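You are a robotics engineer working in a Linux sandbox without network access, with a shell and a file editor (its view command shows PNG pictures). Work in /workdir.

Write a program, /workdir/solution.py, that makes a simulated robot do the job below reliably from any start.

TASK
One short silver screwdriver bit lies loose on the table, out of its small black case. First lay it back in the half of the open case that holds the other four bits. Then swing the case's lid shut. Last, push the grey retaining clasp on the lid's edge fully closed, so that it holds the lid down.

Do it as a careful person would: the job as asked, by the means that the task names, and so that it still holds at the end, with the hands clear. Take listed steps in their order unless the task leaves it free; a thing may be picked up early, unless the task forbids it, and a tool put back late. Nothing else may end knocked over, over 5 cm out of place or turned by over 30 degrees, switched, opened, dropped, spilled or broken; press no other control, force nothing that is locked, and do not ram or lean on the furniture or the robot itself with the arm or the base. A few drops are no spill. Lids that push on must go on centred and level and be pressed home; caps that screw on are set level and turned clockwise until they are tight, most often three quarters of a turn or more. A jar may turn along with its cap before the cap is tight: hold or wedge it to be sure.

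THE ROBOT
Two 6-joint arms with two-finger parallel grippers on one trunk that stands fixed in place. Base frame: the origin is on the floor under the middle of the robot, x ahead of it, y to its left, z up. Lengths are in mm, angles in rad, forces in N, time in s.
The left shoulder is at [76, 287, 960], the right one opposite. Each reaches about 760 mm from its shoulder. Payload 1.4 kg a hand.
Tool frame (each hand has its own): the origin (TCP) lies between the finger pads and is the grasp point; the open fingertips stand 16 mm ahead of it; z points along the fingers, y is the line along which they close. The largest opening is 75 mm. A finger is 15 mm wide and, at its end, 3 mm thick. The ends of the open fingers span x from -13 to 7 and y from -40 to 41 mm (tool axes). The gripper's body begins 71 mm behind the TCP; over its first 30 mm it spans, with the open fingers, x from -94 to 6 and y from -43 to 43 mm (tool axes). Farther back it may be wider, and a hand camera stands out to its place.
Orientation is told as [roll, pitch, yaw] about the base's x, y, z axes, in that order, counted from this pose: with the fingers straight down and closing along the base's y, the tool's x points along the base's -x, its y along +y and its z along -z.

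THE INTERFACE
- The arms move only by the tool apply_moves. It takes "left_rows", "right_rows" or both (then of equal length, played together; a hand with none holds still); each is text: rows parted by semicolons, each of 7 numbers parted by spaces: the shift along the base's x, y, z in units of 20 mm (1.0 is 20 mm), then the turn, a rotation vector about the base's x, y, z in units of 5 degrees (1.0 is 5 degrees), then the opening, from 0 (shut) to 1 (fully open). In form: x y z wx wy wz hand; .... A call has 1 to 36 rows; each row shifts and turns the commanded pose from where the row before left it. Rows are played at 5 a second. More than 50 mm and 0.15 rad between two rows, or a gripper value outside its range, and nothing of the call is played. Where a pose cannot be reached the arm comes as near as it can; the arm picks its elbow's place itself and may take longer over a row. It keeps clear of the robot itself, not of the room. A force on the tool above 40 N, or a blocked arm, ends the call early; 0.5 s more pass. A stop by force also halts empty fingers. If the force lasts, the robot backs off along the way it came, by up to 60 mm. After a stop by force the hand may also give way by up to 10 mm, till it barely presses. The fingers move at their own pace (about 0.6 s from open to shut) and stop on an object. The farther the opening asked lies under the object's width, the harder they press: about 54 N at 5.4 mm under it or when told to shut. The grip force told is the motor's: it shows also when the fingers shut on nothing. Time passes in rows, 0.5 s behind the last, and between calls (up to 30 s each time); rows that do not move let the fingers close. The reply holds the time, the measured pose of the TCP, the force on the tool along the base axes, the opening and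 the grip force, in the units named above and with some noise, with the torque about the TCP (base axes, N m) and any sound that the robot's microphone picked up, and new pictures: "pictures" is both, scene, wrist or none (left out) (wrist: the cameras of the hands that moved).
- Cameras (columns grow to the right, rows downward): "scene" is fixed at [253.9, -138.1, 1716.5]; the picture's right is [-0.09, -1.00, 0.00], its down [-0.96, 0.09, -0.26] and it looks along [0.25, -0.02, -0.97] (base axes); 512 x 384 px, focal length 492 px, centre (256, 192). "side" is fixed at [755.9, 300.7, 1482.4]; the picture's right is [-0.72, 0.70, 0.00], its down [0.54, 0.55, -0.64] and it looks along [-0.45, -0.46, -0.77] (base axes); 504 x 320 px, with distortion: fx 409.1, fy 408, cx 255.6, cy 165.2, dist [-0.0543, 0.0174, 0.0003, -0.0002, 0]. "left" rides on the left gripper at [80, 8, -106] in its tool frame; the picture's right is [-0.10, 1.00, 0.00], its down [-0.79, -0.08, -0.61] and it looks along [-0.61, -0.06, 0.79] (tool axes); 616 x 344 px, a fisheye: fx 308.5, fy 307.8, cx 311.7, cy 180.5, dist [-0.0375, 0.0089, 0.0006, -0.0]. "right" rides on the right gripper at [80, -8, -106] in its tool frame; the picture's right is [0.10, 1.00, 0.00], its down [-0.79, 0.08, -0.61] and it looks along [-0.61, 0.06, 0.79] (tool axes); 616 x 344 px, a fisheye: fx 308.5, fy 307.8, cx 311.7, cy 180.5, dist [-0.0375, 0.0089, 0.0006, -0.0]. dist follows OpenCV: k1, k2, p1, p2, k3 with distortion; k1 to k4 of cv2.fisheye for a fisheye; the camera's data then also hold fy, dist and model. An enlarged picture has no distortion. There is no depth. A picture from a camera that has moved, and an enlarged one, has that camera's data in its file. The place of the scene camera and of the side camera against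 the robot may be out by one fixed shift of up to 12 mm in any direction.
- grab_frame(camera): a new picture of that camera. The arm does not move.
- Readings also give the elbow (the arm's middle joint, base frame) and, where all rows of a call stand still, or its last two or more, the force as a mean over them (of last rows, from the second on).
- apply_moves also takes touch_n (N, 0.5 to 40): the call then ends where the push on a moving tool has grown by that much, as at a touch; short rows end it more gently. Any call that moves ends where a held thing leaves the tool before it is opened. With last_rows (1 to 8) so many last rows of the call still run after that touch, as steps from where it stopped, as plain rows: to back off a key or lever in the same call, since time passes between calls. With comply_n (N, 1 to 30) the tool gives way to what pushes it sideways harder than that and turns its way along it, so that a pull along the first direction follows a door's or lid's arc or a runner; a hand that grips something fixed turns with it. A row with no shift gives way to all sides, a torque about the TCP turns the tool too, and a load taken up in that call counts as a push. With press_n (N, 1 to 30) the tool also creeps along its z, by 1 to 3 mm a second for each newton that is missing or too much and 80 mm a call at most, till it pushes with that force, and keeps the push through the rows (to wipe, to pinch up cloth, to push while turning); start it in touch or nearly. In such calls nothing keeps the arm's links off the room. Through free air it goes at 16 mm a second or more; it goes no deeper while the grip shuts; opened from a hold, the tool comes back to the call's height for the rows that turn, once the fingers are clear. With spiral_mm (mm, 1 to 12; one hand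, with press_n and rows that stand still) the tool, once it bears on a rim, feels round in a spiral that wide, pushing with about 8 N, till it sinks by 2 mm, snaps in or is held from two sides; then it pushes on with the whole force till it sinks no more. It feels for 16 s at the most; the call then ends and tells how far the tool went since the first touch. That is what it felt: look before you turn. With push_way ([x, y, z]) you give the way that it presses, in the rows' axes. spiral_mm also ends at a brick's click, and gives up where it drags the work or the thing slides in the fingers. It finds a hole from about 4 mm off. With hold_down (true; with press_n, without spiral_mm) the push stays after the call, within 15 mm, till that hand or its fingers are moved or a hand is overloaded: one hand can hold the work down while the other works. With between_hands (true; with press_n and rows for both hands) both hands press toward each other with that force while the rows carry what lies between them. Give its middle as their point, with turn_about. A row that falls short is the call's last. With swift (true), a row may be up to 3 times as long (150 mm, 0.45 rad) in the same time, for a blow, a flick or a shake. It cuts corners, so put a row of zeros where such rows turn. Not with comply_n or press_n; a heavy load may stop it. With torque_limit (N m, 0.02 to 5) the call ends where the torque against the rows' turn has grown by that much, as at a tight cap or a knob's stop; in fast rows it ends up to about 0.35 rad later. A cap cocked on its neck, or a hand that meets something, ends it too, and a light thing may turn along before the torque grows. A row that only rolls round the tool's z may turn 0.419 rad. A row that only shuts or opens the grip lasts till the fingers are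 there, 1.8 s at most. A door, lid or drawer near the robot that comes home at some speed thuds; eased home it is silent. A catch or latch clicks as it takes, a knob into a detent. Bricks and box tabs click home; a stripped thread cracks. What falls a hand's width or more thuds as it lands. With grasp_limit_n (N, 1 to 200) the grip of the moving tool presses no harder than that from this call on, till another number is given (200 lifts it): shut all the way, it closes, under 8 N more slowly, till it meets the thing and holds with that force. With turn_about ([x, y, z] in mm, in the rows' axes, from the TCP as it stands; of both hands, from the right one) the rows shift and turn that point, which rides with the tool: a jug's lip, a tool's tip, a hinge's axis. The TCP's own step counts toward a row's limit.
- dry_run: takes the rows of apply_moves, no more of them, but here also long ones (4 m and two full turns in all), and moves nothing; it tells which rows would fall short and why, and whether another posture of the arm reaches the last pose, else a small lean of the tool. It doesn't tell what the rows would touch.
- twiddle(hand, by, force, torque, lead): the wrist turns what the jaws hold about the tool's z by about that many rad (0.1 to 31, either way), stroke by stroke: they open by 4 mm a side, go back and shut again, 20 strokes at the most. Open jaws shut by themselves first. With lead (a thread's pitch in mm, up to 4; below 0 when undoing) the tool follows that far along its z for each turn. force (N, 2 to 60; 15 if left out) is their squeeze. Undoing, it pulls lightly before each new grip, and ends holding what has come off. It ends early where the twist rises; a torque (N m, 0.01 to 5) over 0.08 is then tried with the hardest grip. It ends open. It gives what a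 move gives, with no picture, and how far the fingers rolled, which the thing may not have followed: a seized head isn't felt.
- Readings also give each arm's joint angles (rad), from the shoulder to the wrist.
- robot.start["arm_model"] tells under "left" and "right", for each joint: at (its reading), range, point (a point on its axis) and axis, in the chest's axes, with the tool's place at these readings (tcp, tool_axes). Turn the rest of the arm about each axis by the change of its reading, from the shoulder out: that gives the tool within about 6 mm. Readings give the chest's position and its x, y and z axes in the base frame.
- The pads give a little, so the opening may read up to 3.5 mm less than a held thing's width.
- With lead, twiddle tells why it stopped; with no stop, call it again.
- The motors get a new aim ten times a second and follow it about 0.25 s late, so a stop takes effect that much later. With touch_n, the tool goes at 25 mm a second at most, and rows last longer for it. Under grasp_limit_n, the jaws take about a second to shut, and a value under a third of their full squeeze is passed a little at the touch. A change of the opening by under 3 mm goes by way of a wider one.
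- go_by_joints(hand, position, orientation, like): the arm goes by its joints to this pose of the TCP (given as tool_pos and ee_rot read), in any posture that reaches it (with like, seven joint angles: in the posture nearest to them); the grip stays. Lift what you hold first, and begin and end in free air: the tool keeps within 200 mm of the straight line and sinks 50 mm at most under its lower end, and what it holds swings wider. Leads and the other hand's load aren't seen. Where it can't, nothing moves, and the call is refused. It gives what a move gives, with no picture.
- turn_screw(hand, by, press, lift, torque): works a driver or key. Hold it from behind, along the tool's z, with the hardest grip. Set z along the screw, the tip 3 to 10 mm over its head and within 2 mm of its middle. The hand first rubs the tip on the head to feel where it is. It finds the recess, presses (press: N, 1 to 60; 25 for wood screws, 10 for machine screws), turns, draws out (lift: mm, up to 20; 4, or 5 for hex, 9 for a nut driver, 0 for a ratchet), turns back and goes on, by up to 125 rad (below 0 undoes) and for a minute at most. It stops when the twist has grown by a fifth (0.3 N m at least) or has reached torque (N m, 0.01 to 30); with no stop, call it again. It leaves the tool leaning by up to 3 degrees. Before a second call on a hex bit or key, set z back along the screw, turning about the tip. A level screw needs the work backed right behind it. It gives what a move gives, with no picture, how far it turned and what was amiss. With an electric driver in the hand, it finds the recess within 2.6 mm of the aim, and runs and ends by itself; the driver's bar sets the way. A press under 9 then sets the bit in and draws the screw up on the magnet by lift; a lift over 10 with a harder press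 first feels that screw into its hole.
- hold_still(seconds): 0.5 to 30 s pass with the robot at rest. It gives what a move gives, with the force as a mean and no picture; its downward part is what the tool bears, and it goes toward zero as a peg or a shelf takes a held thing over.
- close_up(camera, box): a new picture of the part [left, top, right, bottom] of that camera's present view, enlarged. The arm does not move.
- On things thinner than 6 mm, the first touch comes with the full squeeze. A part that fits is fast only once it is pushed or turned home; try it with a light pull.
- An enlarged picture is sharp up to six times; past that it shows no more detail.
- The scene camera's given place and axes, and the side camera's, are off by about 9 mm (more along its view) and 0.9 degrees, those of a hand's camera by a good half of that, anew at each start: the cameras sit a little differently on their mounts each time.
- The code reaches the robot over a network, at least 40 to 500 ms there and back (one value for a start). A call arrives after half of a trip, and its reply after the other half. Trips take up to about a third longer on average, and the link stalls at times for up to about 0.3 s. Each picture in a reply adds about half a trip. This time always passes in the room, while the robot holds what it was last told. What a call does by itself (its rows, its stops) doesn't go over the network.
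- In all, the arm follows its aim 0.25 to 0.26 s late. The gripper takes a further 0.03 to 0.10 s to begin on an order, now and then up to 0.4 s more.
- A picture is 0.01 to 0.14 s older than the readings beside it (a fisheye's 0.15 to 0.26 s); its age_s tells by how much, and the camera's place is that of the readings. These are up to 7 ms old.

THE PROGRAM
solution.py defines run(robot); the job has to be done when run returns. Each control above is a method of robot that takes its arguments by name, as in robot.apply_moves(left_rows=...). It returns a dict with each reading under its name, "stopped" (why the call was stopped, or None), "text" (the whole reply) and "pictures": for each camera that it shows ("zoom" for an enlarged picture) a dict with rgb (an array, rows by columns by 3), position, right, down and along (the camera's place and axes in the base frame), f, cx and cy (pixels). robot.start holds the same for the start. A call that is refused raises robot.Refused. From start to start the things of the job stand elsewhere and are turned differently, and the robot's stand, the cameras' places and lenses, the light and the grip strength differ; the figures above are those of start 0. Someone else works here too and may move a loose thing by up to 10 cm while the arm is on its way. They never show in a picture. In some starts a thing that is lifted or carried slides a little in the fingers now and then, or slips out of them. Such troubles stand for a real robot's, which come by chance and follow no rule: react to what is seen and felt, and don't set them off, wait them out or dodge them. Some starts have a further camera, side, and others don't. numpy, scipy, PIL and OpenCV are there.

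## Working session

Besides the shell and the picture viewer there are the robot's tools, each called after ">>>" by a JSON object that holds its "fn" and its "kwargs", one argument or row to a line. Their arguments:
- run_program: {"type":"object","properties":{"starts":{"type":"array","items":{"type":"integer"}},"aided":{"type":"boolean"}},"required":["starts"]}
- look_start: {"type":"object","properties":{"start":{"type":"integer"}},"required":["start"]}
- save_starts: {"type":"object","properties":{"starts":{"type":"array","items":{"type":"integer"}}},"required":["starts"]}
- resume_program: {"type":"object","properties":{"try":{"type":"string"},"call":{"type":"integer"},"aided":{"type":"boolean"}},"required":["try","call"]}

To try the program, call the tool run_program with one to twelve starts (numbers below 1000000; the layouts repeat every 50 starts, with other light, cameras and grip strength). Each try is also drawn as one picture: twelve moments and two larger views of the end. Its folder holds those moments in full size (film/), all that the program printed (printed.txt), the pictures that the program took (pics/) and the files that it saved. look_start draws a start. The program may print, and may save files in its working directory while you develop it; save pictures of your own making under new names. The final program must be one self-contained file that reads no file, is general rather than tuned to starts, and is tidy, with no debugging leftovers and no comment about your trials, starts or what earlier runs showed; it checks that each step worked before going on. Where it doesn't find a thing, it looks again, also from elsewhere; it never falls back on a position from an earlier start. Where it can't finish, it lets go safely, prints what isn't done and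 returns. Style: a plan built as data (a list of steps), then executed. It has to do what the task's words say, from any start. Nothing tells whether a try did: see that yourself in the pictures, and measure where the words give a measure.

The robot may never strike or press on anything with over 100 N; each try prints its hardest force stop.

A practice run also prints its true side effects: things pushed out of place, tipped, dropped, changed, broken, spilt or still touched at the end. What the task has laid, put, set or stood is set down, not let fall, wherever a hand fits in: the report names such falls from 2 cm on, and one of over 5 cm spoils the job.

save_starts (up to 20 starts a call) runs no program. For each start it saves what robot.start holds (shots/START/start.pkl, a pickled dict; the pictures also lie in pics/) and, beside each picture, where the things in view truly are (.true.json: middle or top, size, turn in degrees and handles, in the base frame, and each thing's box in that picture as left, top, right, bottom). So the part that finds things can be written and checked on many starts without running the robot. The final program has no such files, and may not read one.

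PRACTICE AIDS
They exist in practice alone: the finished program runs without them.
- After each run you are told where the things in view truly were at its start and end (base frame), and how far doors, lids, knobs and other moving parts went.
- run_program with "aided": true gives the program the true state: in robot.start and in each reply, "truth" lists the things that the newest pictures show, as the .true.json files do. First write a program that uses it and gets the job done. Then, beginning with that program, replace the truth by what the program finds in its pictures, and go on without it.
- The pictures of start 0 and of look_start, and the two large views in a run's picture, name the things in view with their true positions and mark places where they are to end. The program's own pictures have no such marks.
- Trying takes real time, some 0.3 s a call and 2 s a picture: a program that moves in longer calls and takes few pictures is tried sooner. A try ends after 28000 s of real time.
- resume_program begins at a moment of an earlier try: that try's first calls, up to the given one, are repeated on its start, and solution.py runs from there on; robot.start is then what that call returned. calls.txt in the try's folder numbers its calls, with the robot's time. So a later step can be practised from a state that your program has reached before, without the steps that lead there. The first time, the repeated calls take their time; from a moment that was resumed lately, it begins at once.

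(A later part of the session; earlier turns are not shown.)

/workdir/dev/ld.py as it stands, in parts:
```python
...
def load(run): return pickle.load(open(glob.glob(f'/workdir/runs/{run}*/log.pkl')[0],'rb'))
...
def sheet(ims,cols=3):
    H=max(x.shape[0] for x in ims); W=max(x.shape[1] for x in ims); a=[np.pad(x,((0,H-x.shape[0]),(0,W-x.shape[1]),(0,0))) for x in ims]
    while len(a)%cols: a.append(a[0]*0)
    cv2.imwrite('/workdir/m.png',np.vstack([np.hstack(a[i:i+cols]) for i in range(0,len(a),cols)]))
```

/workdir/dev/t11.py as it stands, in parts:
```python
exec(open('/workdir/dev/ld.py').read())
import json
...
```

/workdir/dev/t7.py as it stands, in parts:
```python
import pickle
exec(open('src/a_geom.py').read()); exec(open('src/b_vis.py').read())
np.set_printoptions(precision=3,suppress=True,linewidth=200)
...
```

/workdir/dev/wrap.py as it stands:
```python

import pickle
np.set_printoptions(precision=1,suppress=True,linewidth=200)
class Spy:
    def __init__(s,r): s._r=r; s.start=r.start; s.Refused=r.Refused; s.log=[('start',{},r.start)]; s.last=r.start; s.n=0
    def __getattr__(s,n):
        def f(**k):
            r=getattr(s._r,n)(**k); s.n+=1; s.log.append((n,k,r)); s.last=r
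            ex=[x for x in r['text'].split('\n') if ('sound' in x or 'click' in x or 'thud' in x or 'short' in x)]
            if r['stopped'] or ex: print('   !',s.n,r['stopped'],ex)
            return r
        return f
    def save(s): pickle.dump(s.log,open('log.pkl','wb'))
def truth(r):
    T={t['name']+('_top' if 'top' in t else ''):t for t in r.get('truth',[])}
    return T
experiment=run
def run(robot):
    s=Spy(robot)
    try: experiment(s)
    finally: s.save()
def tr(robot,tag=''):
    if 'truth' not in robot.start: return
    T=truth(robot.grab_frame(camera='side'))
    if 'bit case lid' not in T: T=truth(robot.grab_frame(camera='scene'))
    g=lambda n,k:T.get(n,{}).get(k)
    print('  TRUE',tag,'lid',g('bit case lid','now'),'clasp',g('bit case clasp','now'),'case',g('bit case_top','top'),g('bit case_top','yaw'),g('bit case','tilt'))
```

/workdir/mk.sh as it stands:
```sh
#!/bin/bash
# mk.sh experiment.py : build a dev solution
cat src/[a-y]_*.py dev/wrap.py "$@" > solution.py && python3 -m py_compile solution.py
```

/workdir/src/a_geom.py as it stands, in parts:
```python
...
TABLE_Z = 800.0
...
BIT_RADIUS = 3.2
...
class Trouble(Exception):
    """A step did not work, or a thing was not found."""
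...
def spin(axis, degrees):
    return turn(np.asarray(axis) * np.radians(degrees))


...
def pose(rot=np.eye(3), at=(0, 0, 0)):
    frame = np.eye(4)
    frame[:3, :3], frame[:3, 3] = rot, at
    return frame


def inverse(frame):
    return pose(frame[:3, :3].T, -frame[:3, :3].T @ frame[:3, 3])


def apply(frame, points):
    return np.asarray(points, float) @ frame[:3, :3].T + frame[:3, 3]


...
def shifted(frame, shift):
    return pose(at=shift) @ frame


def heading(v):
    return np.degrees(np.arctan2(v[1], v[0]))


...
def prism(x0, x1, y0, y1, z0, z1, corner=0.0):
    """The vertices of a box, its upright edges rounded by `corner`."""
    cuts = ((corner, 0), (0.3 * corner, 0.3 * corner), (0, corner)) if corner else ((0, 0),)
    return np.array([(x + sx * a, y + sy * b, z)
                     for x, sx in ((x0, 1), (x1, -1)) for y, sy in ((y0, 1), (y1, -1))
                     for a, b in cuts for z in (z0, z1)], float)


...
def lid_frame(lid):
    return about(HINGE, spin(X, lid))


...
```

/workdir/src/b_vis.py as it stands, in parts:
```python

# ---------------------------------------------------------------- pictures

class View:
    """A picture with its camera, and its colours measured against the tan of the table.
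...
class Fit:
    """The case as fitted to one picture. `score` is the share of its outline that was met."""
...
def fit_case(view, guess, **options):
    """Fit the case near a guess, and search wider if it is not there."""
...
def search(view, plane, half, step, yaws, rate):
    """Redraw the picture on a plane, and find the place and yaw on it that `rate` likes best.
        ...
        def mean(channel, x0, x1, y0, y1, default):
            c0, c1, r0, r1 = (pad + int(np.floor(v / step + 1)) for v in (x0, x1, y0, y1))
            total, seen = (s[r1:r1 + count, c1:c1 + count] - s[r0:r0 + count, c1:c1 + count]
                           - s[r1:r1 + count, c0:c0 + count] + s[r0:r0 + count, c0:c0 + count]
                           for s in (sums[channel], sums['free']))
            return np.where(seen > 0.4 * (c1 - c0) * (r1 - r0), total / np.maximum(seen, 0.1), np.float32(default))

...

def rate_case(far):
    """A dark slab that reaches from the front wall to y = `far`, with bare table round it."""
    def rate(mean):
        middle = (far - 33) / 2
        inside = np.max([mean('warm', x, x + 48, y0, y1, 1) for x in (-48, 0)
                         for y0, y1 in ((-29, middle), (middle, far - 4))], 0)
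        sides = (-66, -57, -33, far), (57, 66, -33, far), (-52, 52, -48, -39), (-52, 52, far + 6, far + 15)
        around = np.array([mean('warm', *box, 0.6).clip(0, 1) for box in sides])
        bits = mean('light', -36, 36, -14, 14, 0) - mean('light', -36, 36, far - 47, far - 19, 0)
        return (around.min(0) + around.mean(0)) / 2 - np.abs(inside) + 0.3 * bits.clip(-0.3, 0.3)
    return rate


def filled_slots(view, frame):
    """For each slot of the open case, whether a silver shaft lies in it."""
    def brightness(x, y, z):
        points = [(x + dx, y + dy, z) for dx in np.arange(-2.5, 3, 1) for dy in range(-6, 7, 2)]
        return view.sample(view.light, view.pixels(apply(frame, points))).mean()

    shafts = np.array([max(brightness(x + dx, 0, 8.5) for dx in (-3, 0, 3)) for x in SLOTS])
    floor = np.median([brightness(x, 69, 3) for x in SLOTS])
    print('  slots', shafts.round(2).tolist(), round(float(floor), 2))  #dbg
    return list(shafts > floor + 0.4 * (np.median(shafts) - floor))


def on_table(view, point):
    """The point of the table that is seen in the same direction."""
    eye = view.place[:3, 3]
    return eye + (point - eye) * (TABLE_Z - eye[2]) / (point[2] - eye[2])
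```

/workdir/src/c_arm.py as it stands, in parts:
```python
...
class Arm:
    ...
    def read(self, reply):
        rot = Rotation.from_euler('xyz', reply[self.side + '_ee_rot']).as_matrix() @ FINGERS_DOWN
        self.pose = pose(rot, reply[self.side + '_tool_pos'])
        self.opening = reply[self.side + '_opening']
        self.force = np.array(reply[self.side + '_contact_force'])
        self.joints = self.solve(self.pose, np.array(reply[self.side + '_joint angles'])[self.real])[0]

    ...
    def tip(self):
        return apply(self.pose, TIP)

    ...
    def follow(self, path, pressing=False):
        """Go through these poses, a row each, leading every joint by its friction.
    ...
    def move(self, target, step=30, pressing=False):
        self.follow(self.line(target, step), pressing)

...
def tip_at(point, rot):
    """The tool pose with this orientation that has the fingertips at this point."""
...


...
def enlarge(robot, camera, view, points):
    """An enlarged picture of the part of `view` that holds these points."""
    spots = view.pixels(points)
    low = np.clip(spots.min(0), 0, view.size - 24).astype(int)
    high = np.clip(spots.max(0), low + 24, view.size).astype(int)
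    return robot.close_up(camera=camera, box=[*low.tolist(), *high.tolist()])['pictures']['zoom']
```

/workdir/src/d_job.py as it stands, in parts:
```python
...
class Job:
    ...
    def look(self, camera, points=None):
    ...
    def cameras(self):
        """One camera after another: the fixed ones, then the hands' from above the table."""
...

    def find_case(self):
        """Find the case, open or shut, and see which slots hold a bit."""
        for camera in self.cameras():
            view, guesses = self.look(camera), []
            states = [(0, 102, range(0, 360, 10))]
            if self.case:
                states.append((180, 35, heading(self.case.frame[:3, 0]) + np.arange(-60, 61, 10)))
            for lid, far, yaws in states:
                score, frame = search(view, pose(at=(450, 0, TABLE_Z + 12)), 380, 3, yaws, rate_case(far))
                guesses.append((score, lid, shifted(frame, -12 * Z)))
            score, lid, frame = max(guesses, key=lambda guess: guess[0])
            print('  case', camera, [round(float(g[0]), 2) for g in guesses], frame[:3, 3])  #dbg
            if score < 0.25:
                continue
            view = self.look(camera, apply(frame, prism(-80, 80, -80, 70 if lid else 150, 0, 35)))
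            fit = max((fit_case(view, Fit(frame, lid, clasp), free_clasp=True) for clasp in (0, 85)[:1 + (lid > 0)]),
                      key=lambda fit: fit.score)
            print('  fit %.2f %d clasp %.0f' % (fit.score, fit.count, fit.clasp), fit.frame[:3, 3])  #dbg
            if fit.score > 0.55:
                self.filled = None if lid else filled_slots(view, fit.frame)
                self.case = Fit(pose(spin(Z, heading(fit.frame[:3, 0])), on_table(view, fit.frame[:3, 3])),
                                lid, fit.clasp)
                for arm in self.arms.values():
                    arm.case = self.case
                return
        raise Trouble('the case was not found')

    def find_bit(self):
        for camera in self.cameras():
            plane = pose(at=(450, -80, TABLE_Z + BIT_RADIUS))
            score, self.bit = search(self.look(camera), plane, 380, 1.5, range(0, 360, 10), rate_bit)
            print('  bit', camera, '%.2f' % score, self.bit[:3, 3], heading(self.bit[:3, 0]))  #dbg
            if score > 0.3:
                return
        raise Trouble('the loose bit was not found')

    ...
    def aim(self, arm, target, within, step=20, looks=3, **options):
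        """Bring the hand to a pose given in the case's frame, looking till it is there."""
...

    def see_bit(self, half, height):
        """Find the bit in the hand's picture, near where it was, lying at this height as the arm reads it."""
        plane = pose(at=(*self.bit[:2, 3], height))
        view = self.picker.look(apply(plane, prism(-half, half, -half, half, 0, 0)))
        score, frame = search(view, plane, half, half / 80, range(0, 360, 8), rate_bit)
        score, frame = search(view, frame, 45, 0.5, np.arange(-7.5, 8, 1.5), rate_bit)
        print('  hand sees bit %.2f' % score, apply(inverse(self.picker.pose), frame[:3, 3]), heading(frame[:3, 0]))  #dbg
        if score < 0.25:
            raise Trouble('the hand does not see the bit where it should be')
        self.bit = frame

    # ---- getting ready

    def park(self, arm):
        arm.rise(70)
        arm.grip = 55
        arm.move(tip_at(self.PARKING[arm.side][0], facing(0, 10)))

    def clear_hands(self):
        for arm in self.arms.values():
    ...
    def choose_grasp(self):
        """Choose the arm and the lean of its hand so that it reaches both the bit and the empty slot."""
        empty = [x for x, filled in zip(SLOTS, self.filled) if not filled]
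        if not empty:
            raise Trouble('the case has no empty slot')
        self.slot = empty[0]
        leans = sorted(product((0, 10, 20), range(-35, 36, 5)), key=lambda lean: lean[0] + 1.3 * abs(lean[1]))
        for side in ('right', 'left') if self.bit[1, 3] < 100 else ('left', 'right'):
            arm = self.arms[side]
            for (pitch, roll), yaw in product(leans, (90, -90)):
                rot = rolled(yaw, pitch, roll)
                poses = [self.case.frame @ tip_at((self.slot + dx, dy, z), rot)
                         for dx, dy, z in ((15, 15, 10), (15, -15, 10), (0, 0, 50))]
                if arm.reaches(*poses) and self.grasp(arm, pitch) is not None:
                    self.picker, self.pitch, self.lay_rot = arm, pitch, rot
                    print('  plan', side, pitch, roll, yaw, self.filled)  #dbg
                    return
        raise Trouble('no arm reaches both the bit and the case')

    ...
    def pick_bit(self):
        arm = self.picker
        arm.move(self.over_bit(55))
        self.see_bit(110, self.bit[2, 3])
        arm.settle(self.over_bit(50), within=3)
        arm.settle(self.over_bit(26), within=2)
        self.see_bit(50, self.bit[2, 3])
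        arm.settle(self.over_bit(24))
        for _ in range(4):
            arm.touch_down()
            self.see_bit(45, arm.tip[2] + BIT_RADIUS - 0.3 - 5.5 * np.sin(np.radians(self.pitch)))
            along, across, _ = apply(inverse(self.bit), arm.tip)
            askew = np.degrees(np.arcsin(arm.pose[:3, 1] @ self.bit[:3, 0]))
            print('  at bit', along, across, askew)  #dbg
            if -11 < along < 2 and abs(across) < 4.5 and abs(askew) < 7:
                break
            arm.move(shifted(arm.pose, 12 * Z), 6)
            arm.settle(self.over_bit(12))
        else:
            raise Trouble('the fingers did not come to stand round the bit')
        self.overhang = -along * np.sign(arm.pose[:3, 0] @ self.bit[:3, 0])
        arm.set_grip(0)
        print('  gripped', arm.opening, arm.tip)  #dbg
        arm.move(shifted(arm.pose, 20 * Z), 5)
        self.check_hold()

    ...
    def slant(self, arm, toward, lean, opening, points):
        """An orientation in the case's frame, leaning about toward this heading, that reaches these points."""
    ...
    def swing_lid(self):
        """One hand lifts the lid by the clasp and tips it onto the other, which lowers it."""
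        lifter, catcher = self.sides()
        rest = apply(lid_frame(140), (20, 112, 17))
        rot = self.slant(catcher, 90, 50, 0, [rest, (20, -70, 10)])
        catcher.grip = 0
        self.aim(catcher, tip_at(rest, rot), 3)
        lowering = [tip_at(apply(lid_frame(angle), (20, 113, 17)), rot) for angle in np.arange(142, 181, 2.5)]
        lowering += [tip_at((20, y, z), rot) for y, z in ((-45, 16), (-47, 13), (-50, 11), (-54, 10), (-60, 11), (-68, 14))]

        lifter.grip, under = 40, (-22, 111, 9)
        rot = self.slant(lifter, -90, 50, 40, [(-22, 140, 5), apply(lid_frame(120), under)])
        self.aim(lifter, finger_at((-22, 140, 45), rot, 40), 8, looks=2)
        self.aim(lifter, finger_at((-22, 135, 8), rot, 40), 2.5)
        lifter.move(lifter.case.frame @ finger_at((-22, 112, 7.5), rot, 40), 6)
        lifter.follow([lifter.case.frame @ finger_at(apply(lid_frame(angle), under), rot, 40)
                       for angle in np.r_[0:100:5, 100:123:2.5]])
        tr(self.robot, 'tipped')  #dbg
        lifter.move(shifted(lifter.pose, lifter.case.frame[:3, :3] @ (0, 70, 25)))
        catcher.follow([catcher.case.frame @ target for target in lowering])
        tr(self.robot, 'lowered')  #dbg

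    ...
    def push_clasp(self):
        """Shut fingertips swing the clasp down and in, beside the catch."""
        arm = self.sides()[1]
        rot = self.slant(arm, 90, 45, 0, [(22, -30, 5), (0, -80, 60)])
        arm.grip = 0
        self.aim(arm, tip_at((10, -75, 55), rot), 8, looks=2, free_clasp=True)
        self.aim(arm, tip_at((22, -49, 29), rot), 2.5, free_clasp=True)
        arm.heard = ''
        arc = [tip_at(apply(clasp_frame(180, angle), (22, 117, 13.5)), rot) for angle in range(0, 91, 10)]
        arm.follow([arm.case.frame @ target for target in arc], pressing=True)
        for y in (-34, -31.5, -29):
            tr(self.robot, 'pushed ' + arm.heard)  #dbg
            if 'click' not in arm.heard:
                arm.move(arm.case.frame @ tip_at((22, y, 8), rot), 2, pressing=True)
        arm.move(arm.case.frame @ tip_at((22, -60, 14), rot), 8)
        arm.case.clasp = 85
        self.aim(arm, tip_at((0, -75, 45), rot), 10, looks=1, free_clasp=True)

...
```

View /workdir/m.png

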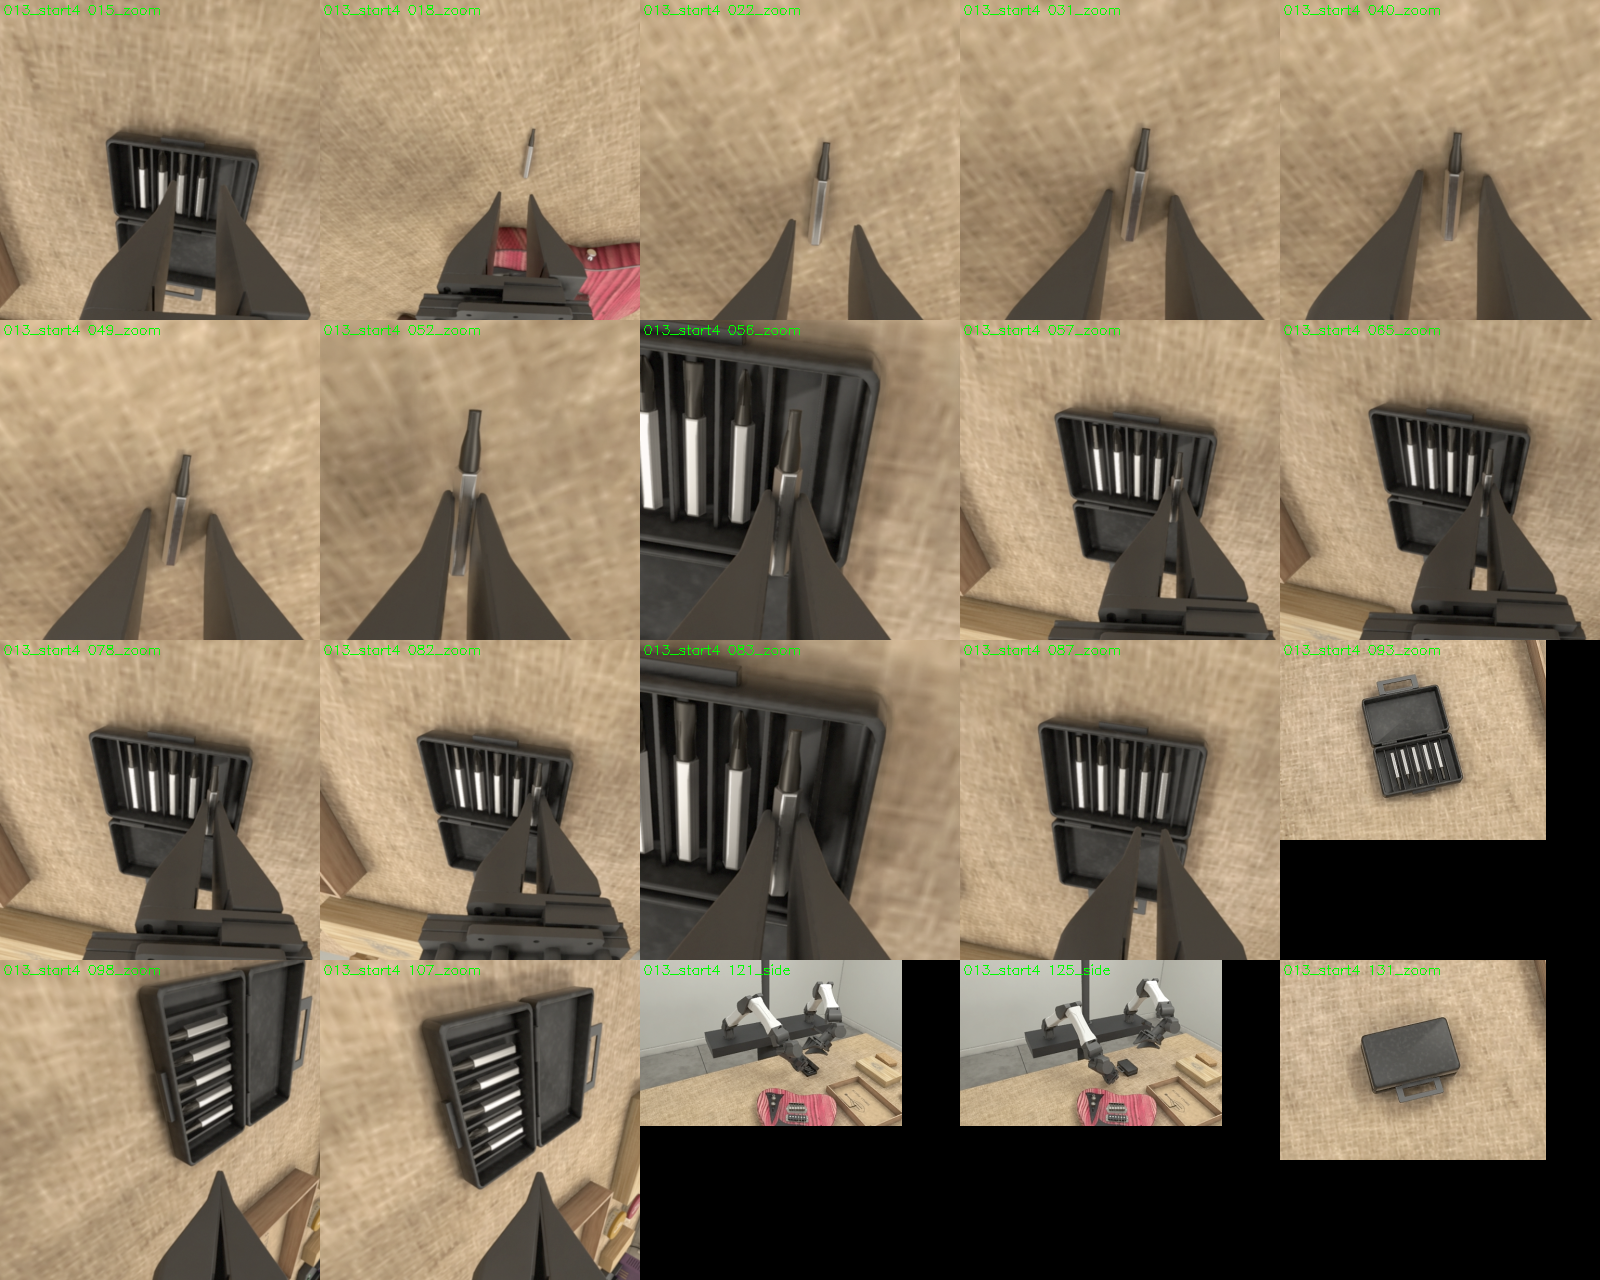

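```bash
cd /workdir; cat > dev/t15.py <<'E'
exec(open('/workdir/dev/ld.py').read())
log=load('013'); ims=[]
z=[(i,r) for i,(n,k,r) in enumerate(log) if n=='close_up']
print([i for i,r in z])
for i,r in z[6:13]:
    v=View(r['pictures']['zoom']); c=(slice(120,520),slice(190,410))
    g=lambda a:np.repeat((np.clip(a[c],0,1.3)*190).astype('uint8')[...,None],3,2)
    ims.append(np.vstack([v.rgb[c][:,:,::-1].astype('uint8'),g(v.pale),g(v.warm)]))
sheet(ims,7)
E
python3 dev/t15.py
```

```text
[2, 4, 6, 10, 13, 15, 19, 26, 34, 41, 44, 47, 48, 55, 62, 67, 70, 71, 74, 79, 83, 86, 91, 93, 95, 97, 99, 110, 112, 115, 120, 122, 125, 129, 131, 135, 139, 141]
```

View /workdir/m.png

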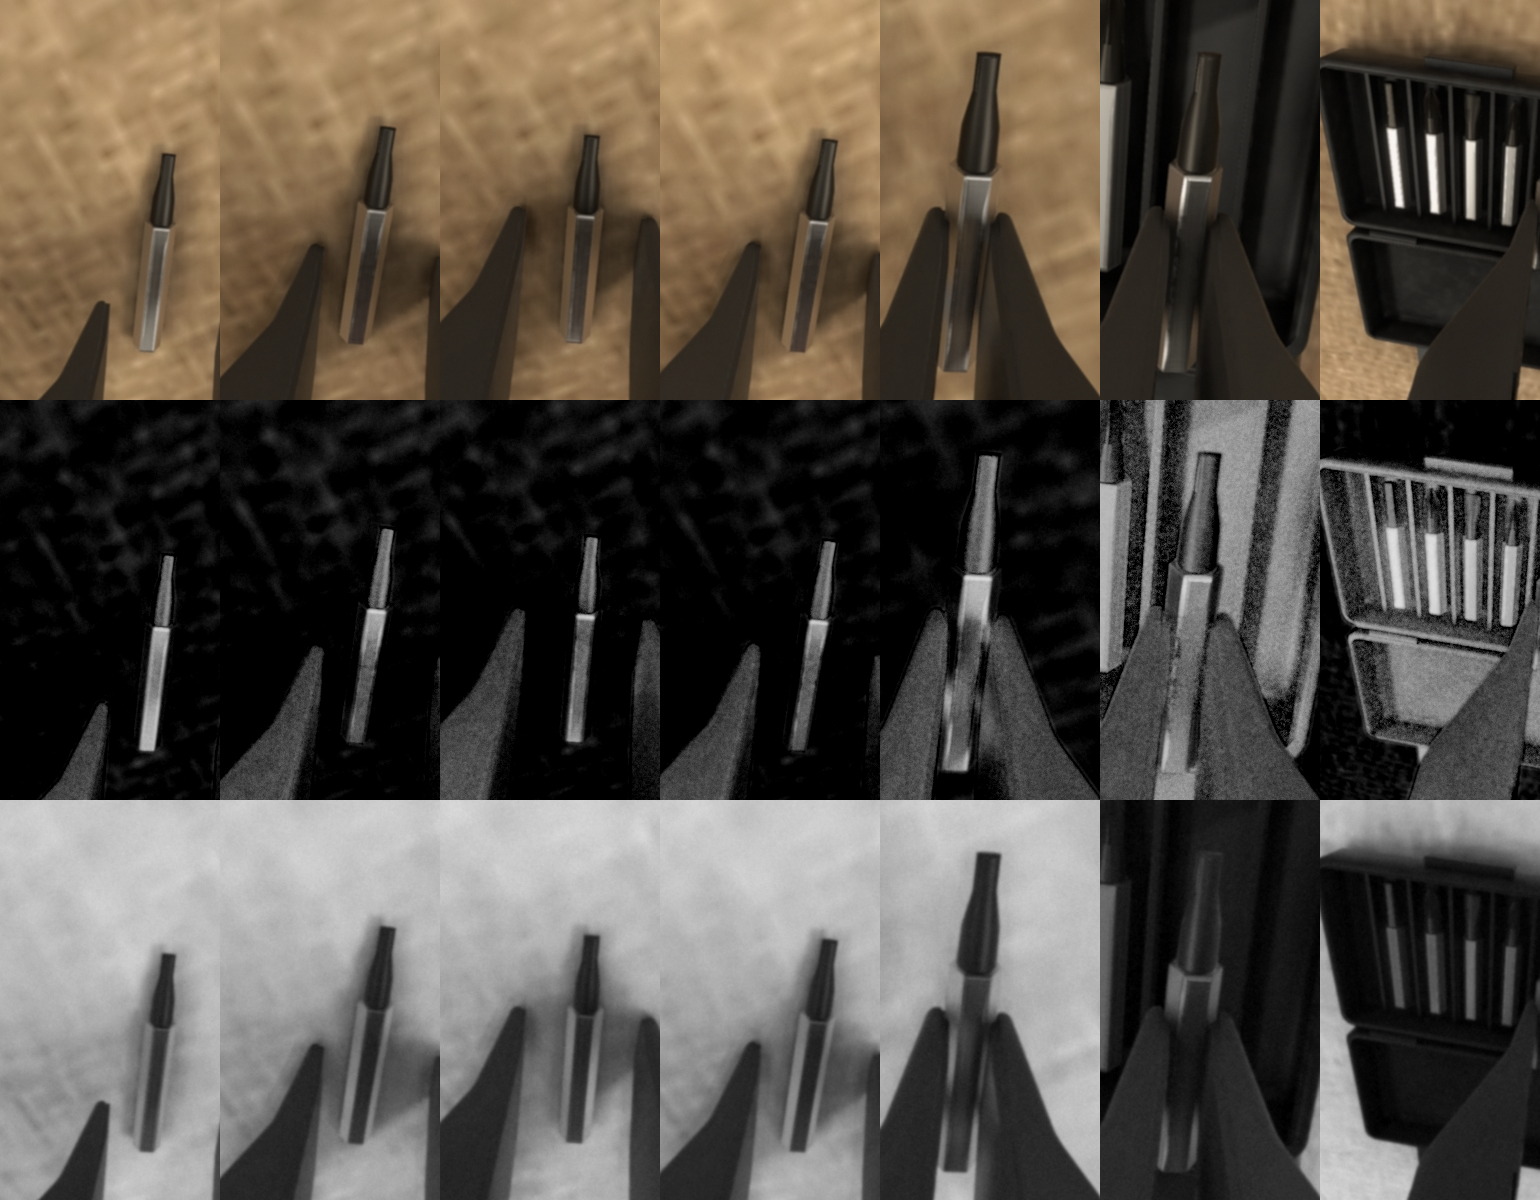

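```bash
cd /workdir; python3 - <<'E'
s=open('src/b_vis.py').read()
a=s.index("def rate_case(far)"); b=s.index("def filled_slots")
s=s[:a]+'''def rate_bar(mean):
    """The bit from close by, where its sides mirror the table: a narrow grey bar."""
    def grey(*box):
        return 0.5 * mean('pale', *box, 0.0).clip(0, 1) - mean('warm', *box, 0.65)

    bar = sum(grey(x, x + 10, -1.5, 1.5) for x in range(-25, 25, 10)) / 5
    sides = np.maximum(grey(-25, 25, 3, 5.5), grey(-25, 25, -5.5, -3))
    ends = grey(19, 25, -1.5, 1.5) - grey(25, 31, -1.5, 1.5) + grey(-25, -19, -1.5, 1.5) - grey(-31, -25, -1.5, 1.5)
    return 0.6 * (bar - sides) + 0.2 * ends


def rate_case(far):
    """A dark slab that reaches from the front wall to y = `far`, with bare table round it."""
    def rate(mean):
        inside = np.max([mean('warm', x, x + 22, y, y + 20, 1) for x in (-46, 24) for y in (-27, far - 26)], 0)
        sides = (-72, -62, -33, far), (62, 72, -33, far), (-52, 52, -56, -44), (-52, 52, far + 10, far + 22)
        around = np.array([mean('warm', *box, 0.6).clip(0, 1) for box in sides])
        bits = mean('light', -36, 36, -14, 14, 0) - mean('light', -36, 36, far - 47, far - 19, 0)
        edge = mean('warm', -52, 52, -33, far, 1)
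        return (around.min(0) + around.mean(0) - np.abs(inside) - edge) / 2 + 0.3 * bits.clip(-0.3, 0.3)
    return rate


'''+s[b:]
s=s.replace("print('  slots', shafts.round(2).tolist(), round(float(floor), 2))","print('  slots', ' '.join('%.2f' % v for v in shafts), '| %.2f' % floor)")
open('src/b_vis.py','w').write(s)
s=open('src/d_job.py').read()
a=s.index("    def find_case(self)"); b=s.index("    def find_bit")
s=s[:a]+'''    def find_case(self):
        """Find the case, open or shut, and see which slots hold a bit."""
        states = [(0, 102, 11, range(0, 360, 10))]      # lid's angle, far edge, height, yaws to try
        if self.case:
            states.append((180, 35, 22, heading(self.case.frame[:3, 0]) + np.arange(-60, 61, 10)))
        for camera in self.cameras():
            wide = self.look(camera)
            guesses = [(*search(wide, pose(at=(450, 0, TABLE_Z + height)), 380, 3, yaws, rate_case(far)), lid, height)
                       for lid, far, height, yaws in states]
            print('  case', camera, [round(float(g[0]), 2) for g in guesses])  #dbg
            for score, frame, lid, height in sorted(guesses, key=lambda guess: -guess[0]):
                if score > 0.3 and self.examine_case(camera, shifted(frame, -height * Z), lid):
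                    return
        raise Trouble('the case was not found')

    def examine_case(self, camera, frame, lid):
        """Whether an enlarged picture shows the case here; if so, note its state."""
        view = self.look(camera, apply(frame, prism(-80, 80, -80, 70 if lid else 150, 0, 35)))
        fit = max((fit_case(view, Fit(frame, lid, clasp), free_clasp=True) for clasp in ((0, 85) if lid else (0,))),
                  key=lambda fit: fit.score)
        print('  fit %.2f %d lid %d clasp %.0f' % (fit.score, fit.count, lid, fit.clasp), fit.frame[:3, 3], 'yaw %.0f' % heading(fit.frame[:3, 0]))  #dbg
        if fit.score < 0.6 or abs(fit.frame[2, 3] - TABLE_Z) > 50:
            return False
        self.filled = None if lid else filled_slots(view, fit.frame)
        self.case = Fit(pose(spin(Z, heading(fit.frame[:3, 0])), on_table(view, fit.frame[:3, 3])), lid, fit.clasp)
        for arm in self.arms.values():
            arm.case = self.case
        return True

'''+s[b:]
a=s.index("    def see_bit(self"); b=s.index("    # ---- getting ready")
s=s[:a]+'''    def see_bit(self, floor, wide=False):
        """Find the bit in the hand's picture. `floor` is the table's height as this arm reads it."""
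        plane = pose(spin(Z, heading(self.bit[:3, 0])), (*self.bit[:2, 3], floor + 5))
        half = 120 if wide else 48
        view = self.picker.look(apply(plane, prism(-half, half, -half, half, 0, 0)))
        if wide:
            score, plane = search(view, plane, half + 30, 1, range(0, 360, 8), rate_bit)
            print('  hand finds bit %.2f' % score)  #dbg
            if score < 0.3:
                raise Trouble('the hand does not see the bit where it should be')
        score, plane = search(view, plane, 55, 0.5, np.arange(-12, 13, 1.5), rate_bar)
        print('  hand sees bit %.2f' % score, apply(inverse(self.picker.pose), plane[:3, 3]), '%.1f' % heading(plane[:3, 0]))  #dbg
        if score < 0.25:
            raise Trouble('the hand has lost sight of the bit')
        self.bit = shifted(plane, (BIT_RADIUS - 5) * Z)

'''+s[b:]
s=s.replace("self.see_bit(110, self.bit[2, 3])","self.see_bit(TABLE_Z, wide=True)").replace("self.see_bit(50, self.bit[2, 3])","self.see_bit(TABLE_Z)")
s=s.replace("self.see_bit(45, arm.tip[2] + BIT_RADIUS - 0.3 - 5.5","self.see_bit(arm.tip[2] - 0.3 - 5.5")
s=s.replace('''        catcher.follow([catcher.case.frame @ target for target in lowering])
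''','''        catcher.follow([catcher.case.frame @ target for target in lowering[:10]]); tr(self.robot, str(apply(inverse(catcher.case.frame), catcher.tip)))
        for target in lowering[10:]: catcher.follow([catcher.case.frame @ target]); tr(self.robot, str(apply(inverse(catcher.case.frame), catcher.tip)))
''')
open('src/d_job.py','w').write(s)
E
./mk.sh
```

```text
(no output)
```

>>> {"fn": "run_program", "kwargs": {
  "starts": [4],
  "aided": true
}}

```text
start 4: the program ran to its end; ended at 167 s after 152 calls; force stops 0; side effects: none; picture: runs/014_start4/film.png
truly, at the start (base frame, mm): narrow slotted bit middle [518.0, -181.0, 803.0], turned 147.0 degrees; bit case top [500.0, 0.0, 803.0], turned -90.0 degrees; bit case lid middle [500.0, 69.0, 805.0], turned to -0.0 degrees (shut 180.0, open 0.0); bit case clasp middle [500.0, 114.0, 815.0], turned to -0.0 degrees (shut 90.0, open 0.0); small cross-head bit middle [485.0, 0.0, 807.0], turned -90.0 degrees; wide slotted bit middle [500.0, 0.0, 807.0], turned -90.0 degrees; bit case middle [500.0, -2.0, 809.0], turned -90.0 degrees; large cross-head bit middle [515.0, 0.0, 807.0], turned -90.0 degrees; hex bit middle [530.0, 0.0, 807.0], turned -90.0 degrees
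truly, at the end (base frame, mm): narrow slotted bit middle [467.0, 6.0, 807.0], turned -89.0 degrees; bit case top [500.0, 4.0, 803.0], turned -89.0 degrees; bit case lid middle [500.0, 4.0, 831.0], turned to 180.0 degrees (shut 180.0, open 0.0); bit case clasp middle [501.0, -31.0, 810.0], turned to 90.1 degrees (shut 90.0, open 0.0); sanding block middle [630.0, 460.0, 815.0], turned -10.0 degrees; ash test board middle [690.0, 320.0, 821.0], turned 0.0 degrees; small cross-head bit middle [485.0, 3.0, 807.0], turned -89.0 degrees; guitar tone knob middle [670.0, -283.0, 853.0], turned to 150.0 degrees (shut 0.0, open 300.0); bit case middle [500.0, 2.0, 809.0], turned -89.0 degrees; guitar volume knob middle [698.0, -299.0, 853.0], turned to 0.0 degrees (shut 0.0, open 300.0); pickup selector switch middle [727.0, -313.0, 858.0], turned to -28.0 degrees (shut -28.0, open 28.0); yellow felt pad middle [720.0, 540.0, 823.0], turned -90.0 degrees; large screwdriver middle [820.0, -518.0, 817.0], turned 24.0 degrees
truly, parts that move: bit case lid turns from 180 (shut) to 0 (open) degrees: -0 at the start, -0 to 180 on the way, 180 at the end; bit case clasp turns from 90 (shut) to 0 (open) degrees: -0 at the start, -0 to 90.1 on the way, 90.1 at the end; guitar tone knob turns from 0 (shut) to 300 (open) degrees: 150 at the start, 150 to 150 on the way, 150 at the end; guitar volume knob turns from 0 (shut) to 300 (open) degrees: 0 at the start, 0 to 0 on the way, 0 at the end; pickup selector switch turns from -28 (shut) to 28 (open) degrees: -28 at the start, -28 to -28 on the way, -28 at the end
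t sees 0.86 183 lid 0 clasp -0 tip [ 21.1 -24.9  67.1] tilt [ 2.2 -2.2  1.1]
  left sees 0.87 202 lid 0 clasp -0 tip [-15.1 109.3  61.8] tilt [ 0.7  1.5 -2.2]
  left sees 0.92 194 lid 0 clasp -0 tip [-21.2 124.7  60.7] tilt [ 0.5  1.5 -2. ]
  left sees 0.89 193 lid 0 clasp -0 tip [-21.  124.3  25. ] tilt [ 0.5  1.4 -2.3]
  left sees 0.90 193 lid 0 clasp -0 tip [-22.  122.4  23.3] tilt [ 0.4  1.5 -2.3]
  TRUE tipped lid 137.1 clasp -0.0 case [500.0, -1.0, 803.0] -90.0 0
  TRUE [ 18.9 -41.5  39.6] lid 157.0 clasp -0.0 case [500.0, -1.0, 803.0] -90.0 0
  TRUE [ 20.2 -41.8  35.3] lid 159.5 clasp -0.0 case [500.0, -1.0, 803.0] -90.0 0
  TRUE [ 20.8 -42.4  33.3] lid 160.7 clasp -0.0 case [500.0, 0.0, 803.0] -90.0 0
  TRUE [ 19.4 -42.9  29.5] lid 163.3 clasp -0.0 case [500.0, 0.0, 803.0] -90.0 0
  TRUE [ 21.3 -43.   28.2] lid 164.1 clasp -0.0 case [500.0, 1.0, 803.0] -89.0 0
  TRUE [ 18.5 -42.4  20. ] lid 169.8 clasp -0.0 case [500.0, 2.0, 803.0] -90.0 0
  TRUE [ 19.6 -44.1  19.8] lid 169.9 clasp -0.0 case [500.0, 2.0, 803.0] -89.0 0
  TRUE [ 19.3 -45.7  15.5] lid 172.8 clasp -0.0 case [500.0, 2.0, 803.0] -89.0 0
  TRUE [ 20.8 -46.9  12.8] lid 175.6 clasp -0.0 case [500.0, 3.0, 803.0] -89.0 0
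   ! 102 None ['heard: thud']
  TRUE [ 16.1 -50.8   7.7] lid 180.0 clasp 0.0 case [500.0, 3.0, 803.0] -89.0 0
  TRUE [ 19.2 -53.3  10.1] lid 180.0 clasp 0.0 case [500.0, 3.0, 803.0] -89.0 0
  TRUE [ 21.1 -60.6  12.9] lid 180.0 clasp 0.0 case [500.0, 3.0, 803.0] -89.0 0
  TRUE [ 18.7 -68.5  12. ] lid 180.0 clasp 0.0 case [500.0, 3.0, 803.0] -89.0 0
  TRUE lowered lid 180.0 clasp 0.0 case [500.0, 3.0, 803.0] -89.0 0
  case scene [0.38, 0.6]
  fit 0.99 107 lid 180 clasp -6 [512.3 -14.2 791.7] yaw 0
STEP push the clasp closed
  right sees 0.88 92 lid 180 clasp -6 tip [ 33.6 -87.5  37.7] tilt [-0.5 -3.6 -1.1]
  right sees 0.87 166 lid 180 clasp -4 tip [ -3.5 -82.8  61.9] tilt [ 1.9 -2.4  1.7]
  right sees 0.85 135 lid 180 clasp -4 tip [ 21.  -47.8  30.4] tilt [ 2.4 -2.3  2. ]
   ! 136 None ['heard: click']
  TRUE pushed heard: click lid 180.0 clasp 90.1 case [500.0, 4.0, 803.0] -89.0 0
  TRUE pushed heard: click lid 180.0 clasp 90.1 case [500.0, 4.0, 803.0] -89.0 0
  TRUE pushed heard: click lid 180.0 clasp 90.1 case [500.0, 4.0, 803.0] -89.0 0
  right sees 0.83 152 lid 180 clasp 88 tip [  2.6 -74.7  45.1] tilt [ 2.1 -2.3  2.2]
  case scene [0.39, 0.65]
  fit 0.96 71 lid 180 clasp 86 [512.4 -13.3 791.3] yaw 1
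Done: the bit is in the case, the lid is shut and the clasp is closed.
```

```bash
cd /workdir; cat $(ls -d runs/*|tail -1)/printed.txt
```

```text
STEP find the case
  case scene [0.69]
  fit 1.00 249 lid 0 clasp -0 [513.1 -17.  789.7] yaw -1
  slots 0.37 0.92 0.94 0.97 0.95 | 0.36
  case scene [0.69, 0.31]
  fit 1.00 250 lid 0 clasp -0 [513.1 -17.  789.7] yaw -1
  slots 0.37 0.92 0.94 0.97 0.95 | 0.36
STEP lay the bit in the case
  bit scene 0.70 [ 528.2 -199.6  803.2] 150.0
  plan right 0 -10 90 [np.False_, np.True_, np.True_, np.True_, np.True_]
  right sees 0.99 101 lid 0 clasp -0 tip [-17.  -26.5  53.6] tilt [ 2.  -0.8  0.4]
  hand finds bit 0.81
  hand sees bit 0.51 [-21.5  54.8  67.2] 137.5
  hand sees bit 0.61 [ 6.5 -7.9 34.2] 137.5
    touch [ 576.5 -165.4  813.7] [-6.2 -1.1 -0.1]
    touch [ 578.6 -165.3  807. ] [8.6 1.  3.7]
    touch [ 578.6 -165.3  806.8] [10.   0.5  5.4]
  hand sees bit 0.47 [ 8.8 -2.9 10.4] 137.5
  at bit -8.839147530231571 -4.2184440139610615 -0.22378682121973953
  gripped 5.4 [ 576.3 -166.8  804.7]
  hold 5.4
  hold 5.2
  right sees 0.77 130 lid 0 clasp -0 tip [-28.7   9.2  31.5] tilt [ 2.5 -1.   0.5]
  right sees 0.83 137 lid 0 clasp -0 tip [-29.5   8.9  22.5] tilt [ 2.7 -0.7  0.5]
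  right sees 0.81 129 lid 0 clasp -0 tip [-30.8  10.1  11.8] tilt [ 2.7 -0.4  0.3]
  hold 5.1
  right sees 0.76 143 lid 0 clasp -0 tip [-29.4  10.2  61.6] tilt [ 2.3 -0.1  0.1]
  case scene [0.7, 0.31]
  fit 1.00 250 lid 0 clasp -0 [513.1 -17.  789.7] yaw -1
  slots 0.84 0.92 0.94 0.97 0.95 | 0.36
STEP swing the lid shut
  right sees 0.75 154 lid 0 clasp -0 tip [ 30.9 -46.2  61.4] tilt [ 2.6 -1.8  1.5]
  right sees 0.86 183 lid 0 clasp -0 tip [ 21.1 -24.9  67.1] tilt [ 2.2 -2.2  1.1]
  left sees 0.87 202 lid 0 clasp -0 tip [-15.1 109.3  61.8] tilt [ 0.7  1.5 -2.2]
  left sees 0.92 194 lid 0 clasp -0 tip [-21.2 124.7  60.7] tilt [ 0.5  1.5 -2. ]
  left sees 0.89 193 lid 0 clasp -0 tip [-21.  124.3  25. ] tilt [ 0.5  1.4 -2.3]
  left sees 0.90 193 lid 0 clasp -0 tip [-22.  122.4  23.3] tilt [ 0.4  1.5 -2.3]
  TRUE tipped lid 137.1 clasp -0.0 case [500.0, -1.0, 803.0] -90.0 0
  TRUE [ 18.9 -41.5  39.6] lid 157.0 clasp -0.0 case [500.0, -1.0, 803.0] -90.0 0
  TRUE [ 20.2 -41.8  35.3] lid 159.5 clasp -0.0 case [500.0, -1.0, 803.0] -90.0 0
  TRUE [ 20.8 -42.4  33.3] lid 160.7 clasp -0.0 case [500.0, 0.0, 803.0] -90.0 0
  TRUE [ 19.4 -42.9  29.5] lid 163.3 clasp -0.0 case [500.0, 0.0, 803.0] -90.0 0
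  TRUE [ 21.3 -43.   28.2] lid 164.1 clasp -0.0 case [500.0, 1.0, 803.0] -89.0 0
  TRUE [ 18.5 -42.4  20. ] lid 169.8 clasp -0.0 case [500.0, 2.0, 803.0] -90.0 0
  TRUE [ 19.6 -44.1  19.8] lid 169.9 clasp -0.0 case [500.0, 2.0, 803.0] -89.0 0
  TRUE [ 19.3 -45.7  15.5] lid 172.8 clasp -0.0 case [500.0, 2.0, 803.0] -89.0 0
  TRUE [ 20.8 -46.9  12.8] lid 175.6 clasp -0.0 case [500.0, 3.0, 803.0] -89.0 0
   ! 102 None ['heard: thud']
  TRUE [ 16.1 -50.8   7.7] lid 180.0 clasp 0.0 case [500.0, 3.0, 803.0] -89.0 0
  TRUE [ 19.2 -53.3  10.1] lid 180.0 clasp 0.0 case [500.0, 3.0, 803.0] -89.0 0
  TRUE [ 21.1 -60.6  12.9] lid 180.0 clasp 0.0 case [500.0, 3.0, 803.0] -89.0 0
  TRUE [ 18.7 -68.5  12. ] lid 180.0 clasp 0.0 case [500.0, 3.0, 803.0] -89.0 0
  TRUE lowered lid 180.0 clasp 0.0 case [500.0, 3.0, 803.0] -89.0 0
  case scene [0.38, 0.6]
  fit 0.99 107 lid 180 clasp -6 [512.3 -14.2 791.7] yaw 0
STEP push the clasp closed
  right sees 0.88 92 lid 180 clasp -6 tip [ 33.6 -87.5  37.7] tilt [-0.5 -3.6 -1.1]
  right sees 0.87 166 lid 180 clasp -4 tip [ -3.5 -82.8  61.9] tilt [ 1.9 -2.4  1.7]
  right sees 0.85 135 lid 180 clasp -4 tip [ 21.  -47.8  30.4] tilt [ 2.4 -2.3  2. ]
   ! 136 None ['heard: click']
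  TRUE pushed heard: click lid 180.0 clasp 90.1 case [500.0, 4.0, 803.0] -89.0 0
  TRUE pushed heard: click lid 180.0 clasp 90.1 case [500.0, 4.0, 803.0] -89.0 0
  TRUE pushed heard: click lid 180.0 clasp 90.1 case [500.0, 4.0, 803.0] -89.0 0
  right sees 0.83 152 lid 180 clasp 88 tip [  2.6 -74.7  45.1] tilt [ 2.1 -2.3  2.2]
  case scene [0.39, 0.65]
  fit 0.96 71 lid 180 clasp 86 [512.4 -13.3 791.3] yaw 1
Done: the bit is in the case, the lid is shut and the clasp is closed.
```

```bash
cd /workdir; python3 - <<'E'
s=open('src/d_job.py').read()
s=s.replace('''        catcher.follow([catcher.case.frame @ target for target in lowering[:10]]); tr(self.robot, str(apply(inverse(catcher.case.frame), catcher.tip)))
        for target in lowering[10:]: catcher.follow([catcher.case.frame @ target]); tr(self.robot, str(apply(inverse(catcher.case.frame), catcher.tip)))
''','''        catcher.follow([catcher.case.frame @ target for target in lowering[:-32]])
        catcher.follow([catcher.case.frame @ target for target in lowering[-32:]])
        catcher.move(catcher.case.frame @ tip_at((20, -70, 14), slope), 3)
''')
a=s.index("        rest = apply(lid_frame(140)"); b=s.index("        lifter.grip, under")
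s=s[:a]+'''        rest = apply(lid_frame(140), (20, 113, 17))
        slope = self.slant(catcher, 90, 50, 0, [rest, (20, -70, 10)])
        catcher.grip = 0
        self.aim(catcher, tip_at(rest, slope), 3)
        lowering = [tip_at(apply(lid_frame(angle), (20, 114, 17)), slope) for angle in np.arange(142, 173, 3)]
        lowering += [tip_at(point, slope) for point in np.linspace((20, -44, 27), (20, -48, 5), 32)]

'''+s[b:]
s=s.replace("print('  plan', side, pitch, roll, yaw, self.filled)","print('  plan', side, pitch, roll, yaw)")
s=s.replace('''            tr(self.robot, 'pushed ' + arm.heard)  #dbg
            if 'click' not in arm.heard:
''','''            if 'click' not in arm.heard:
                tr(self.robot, 'no click yet')  #dbg
''')
open('src/d_job.py','w').write(s)
E
./mk.sh
```

```text
(no output)
```

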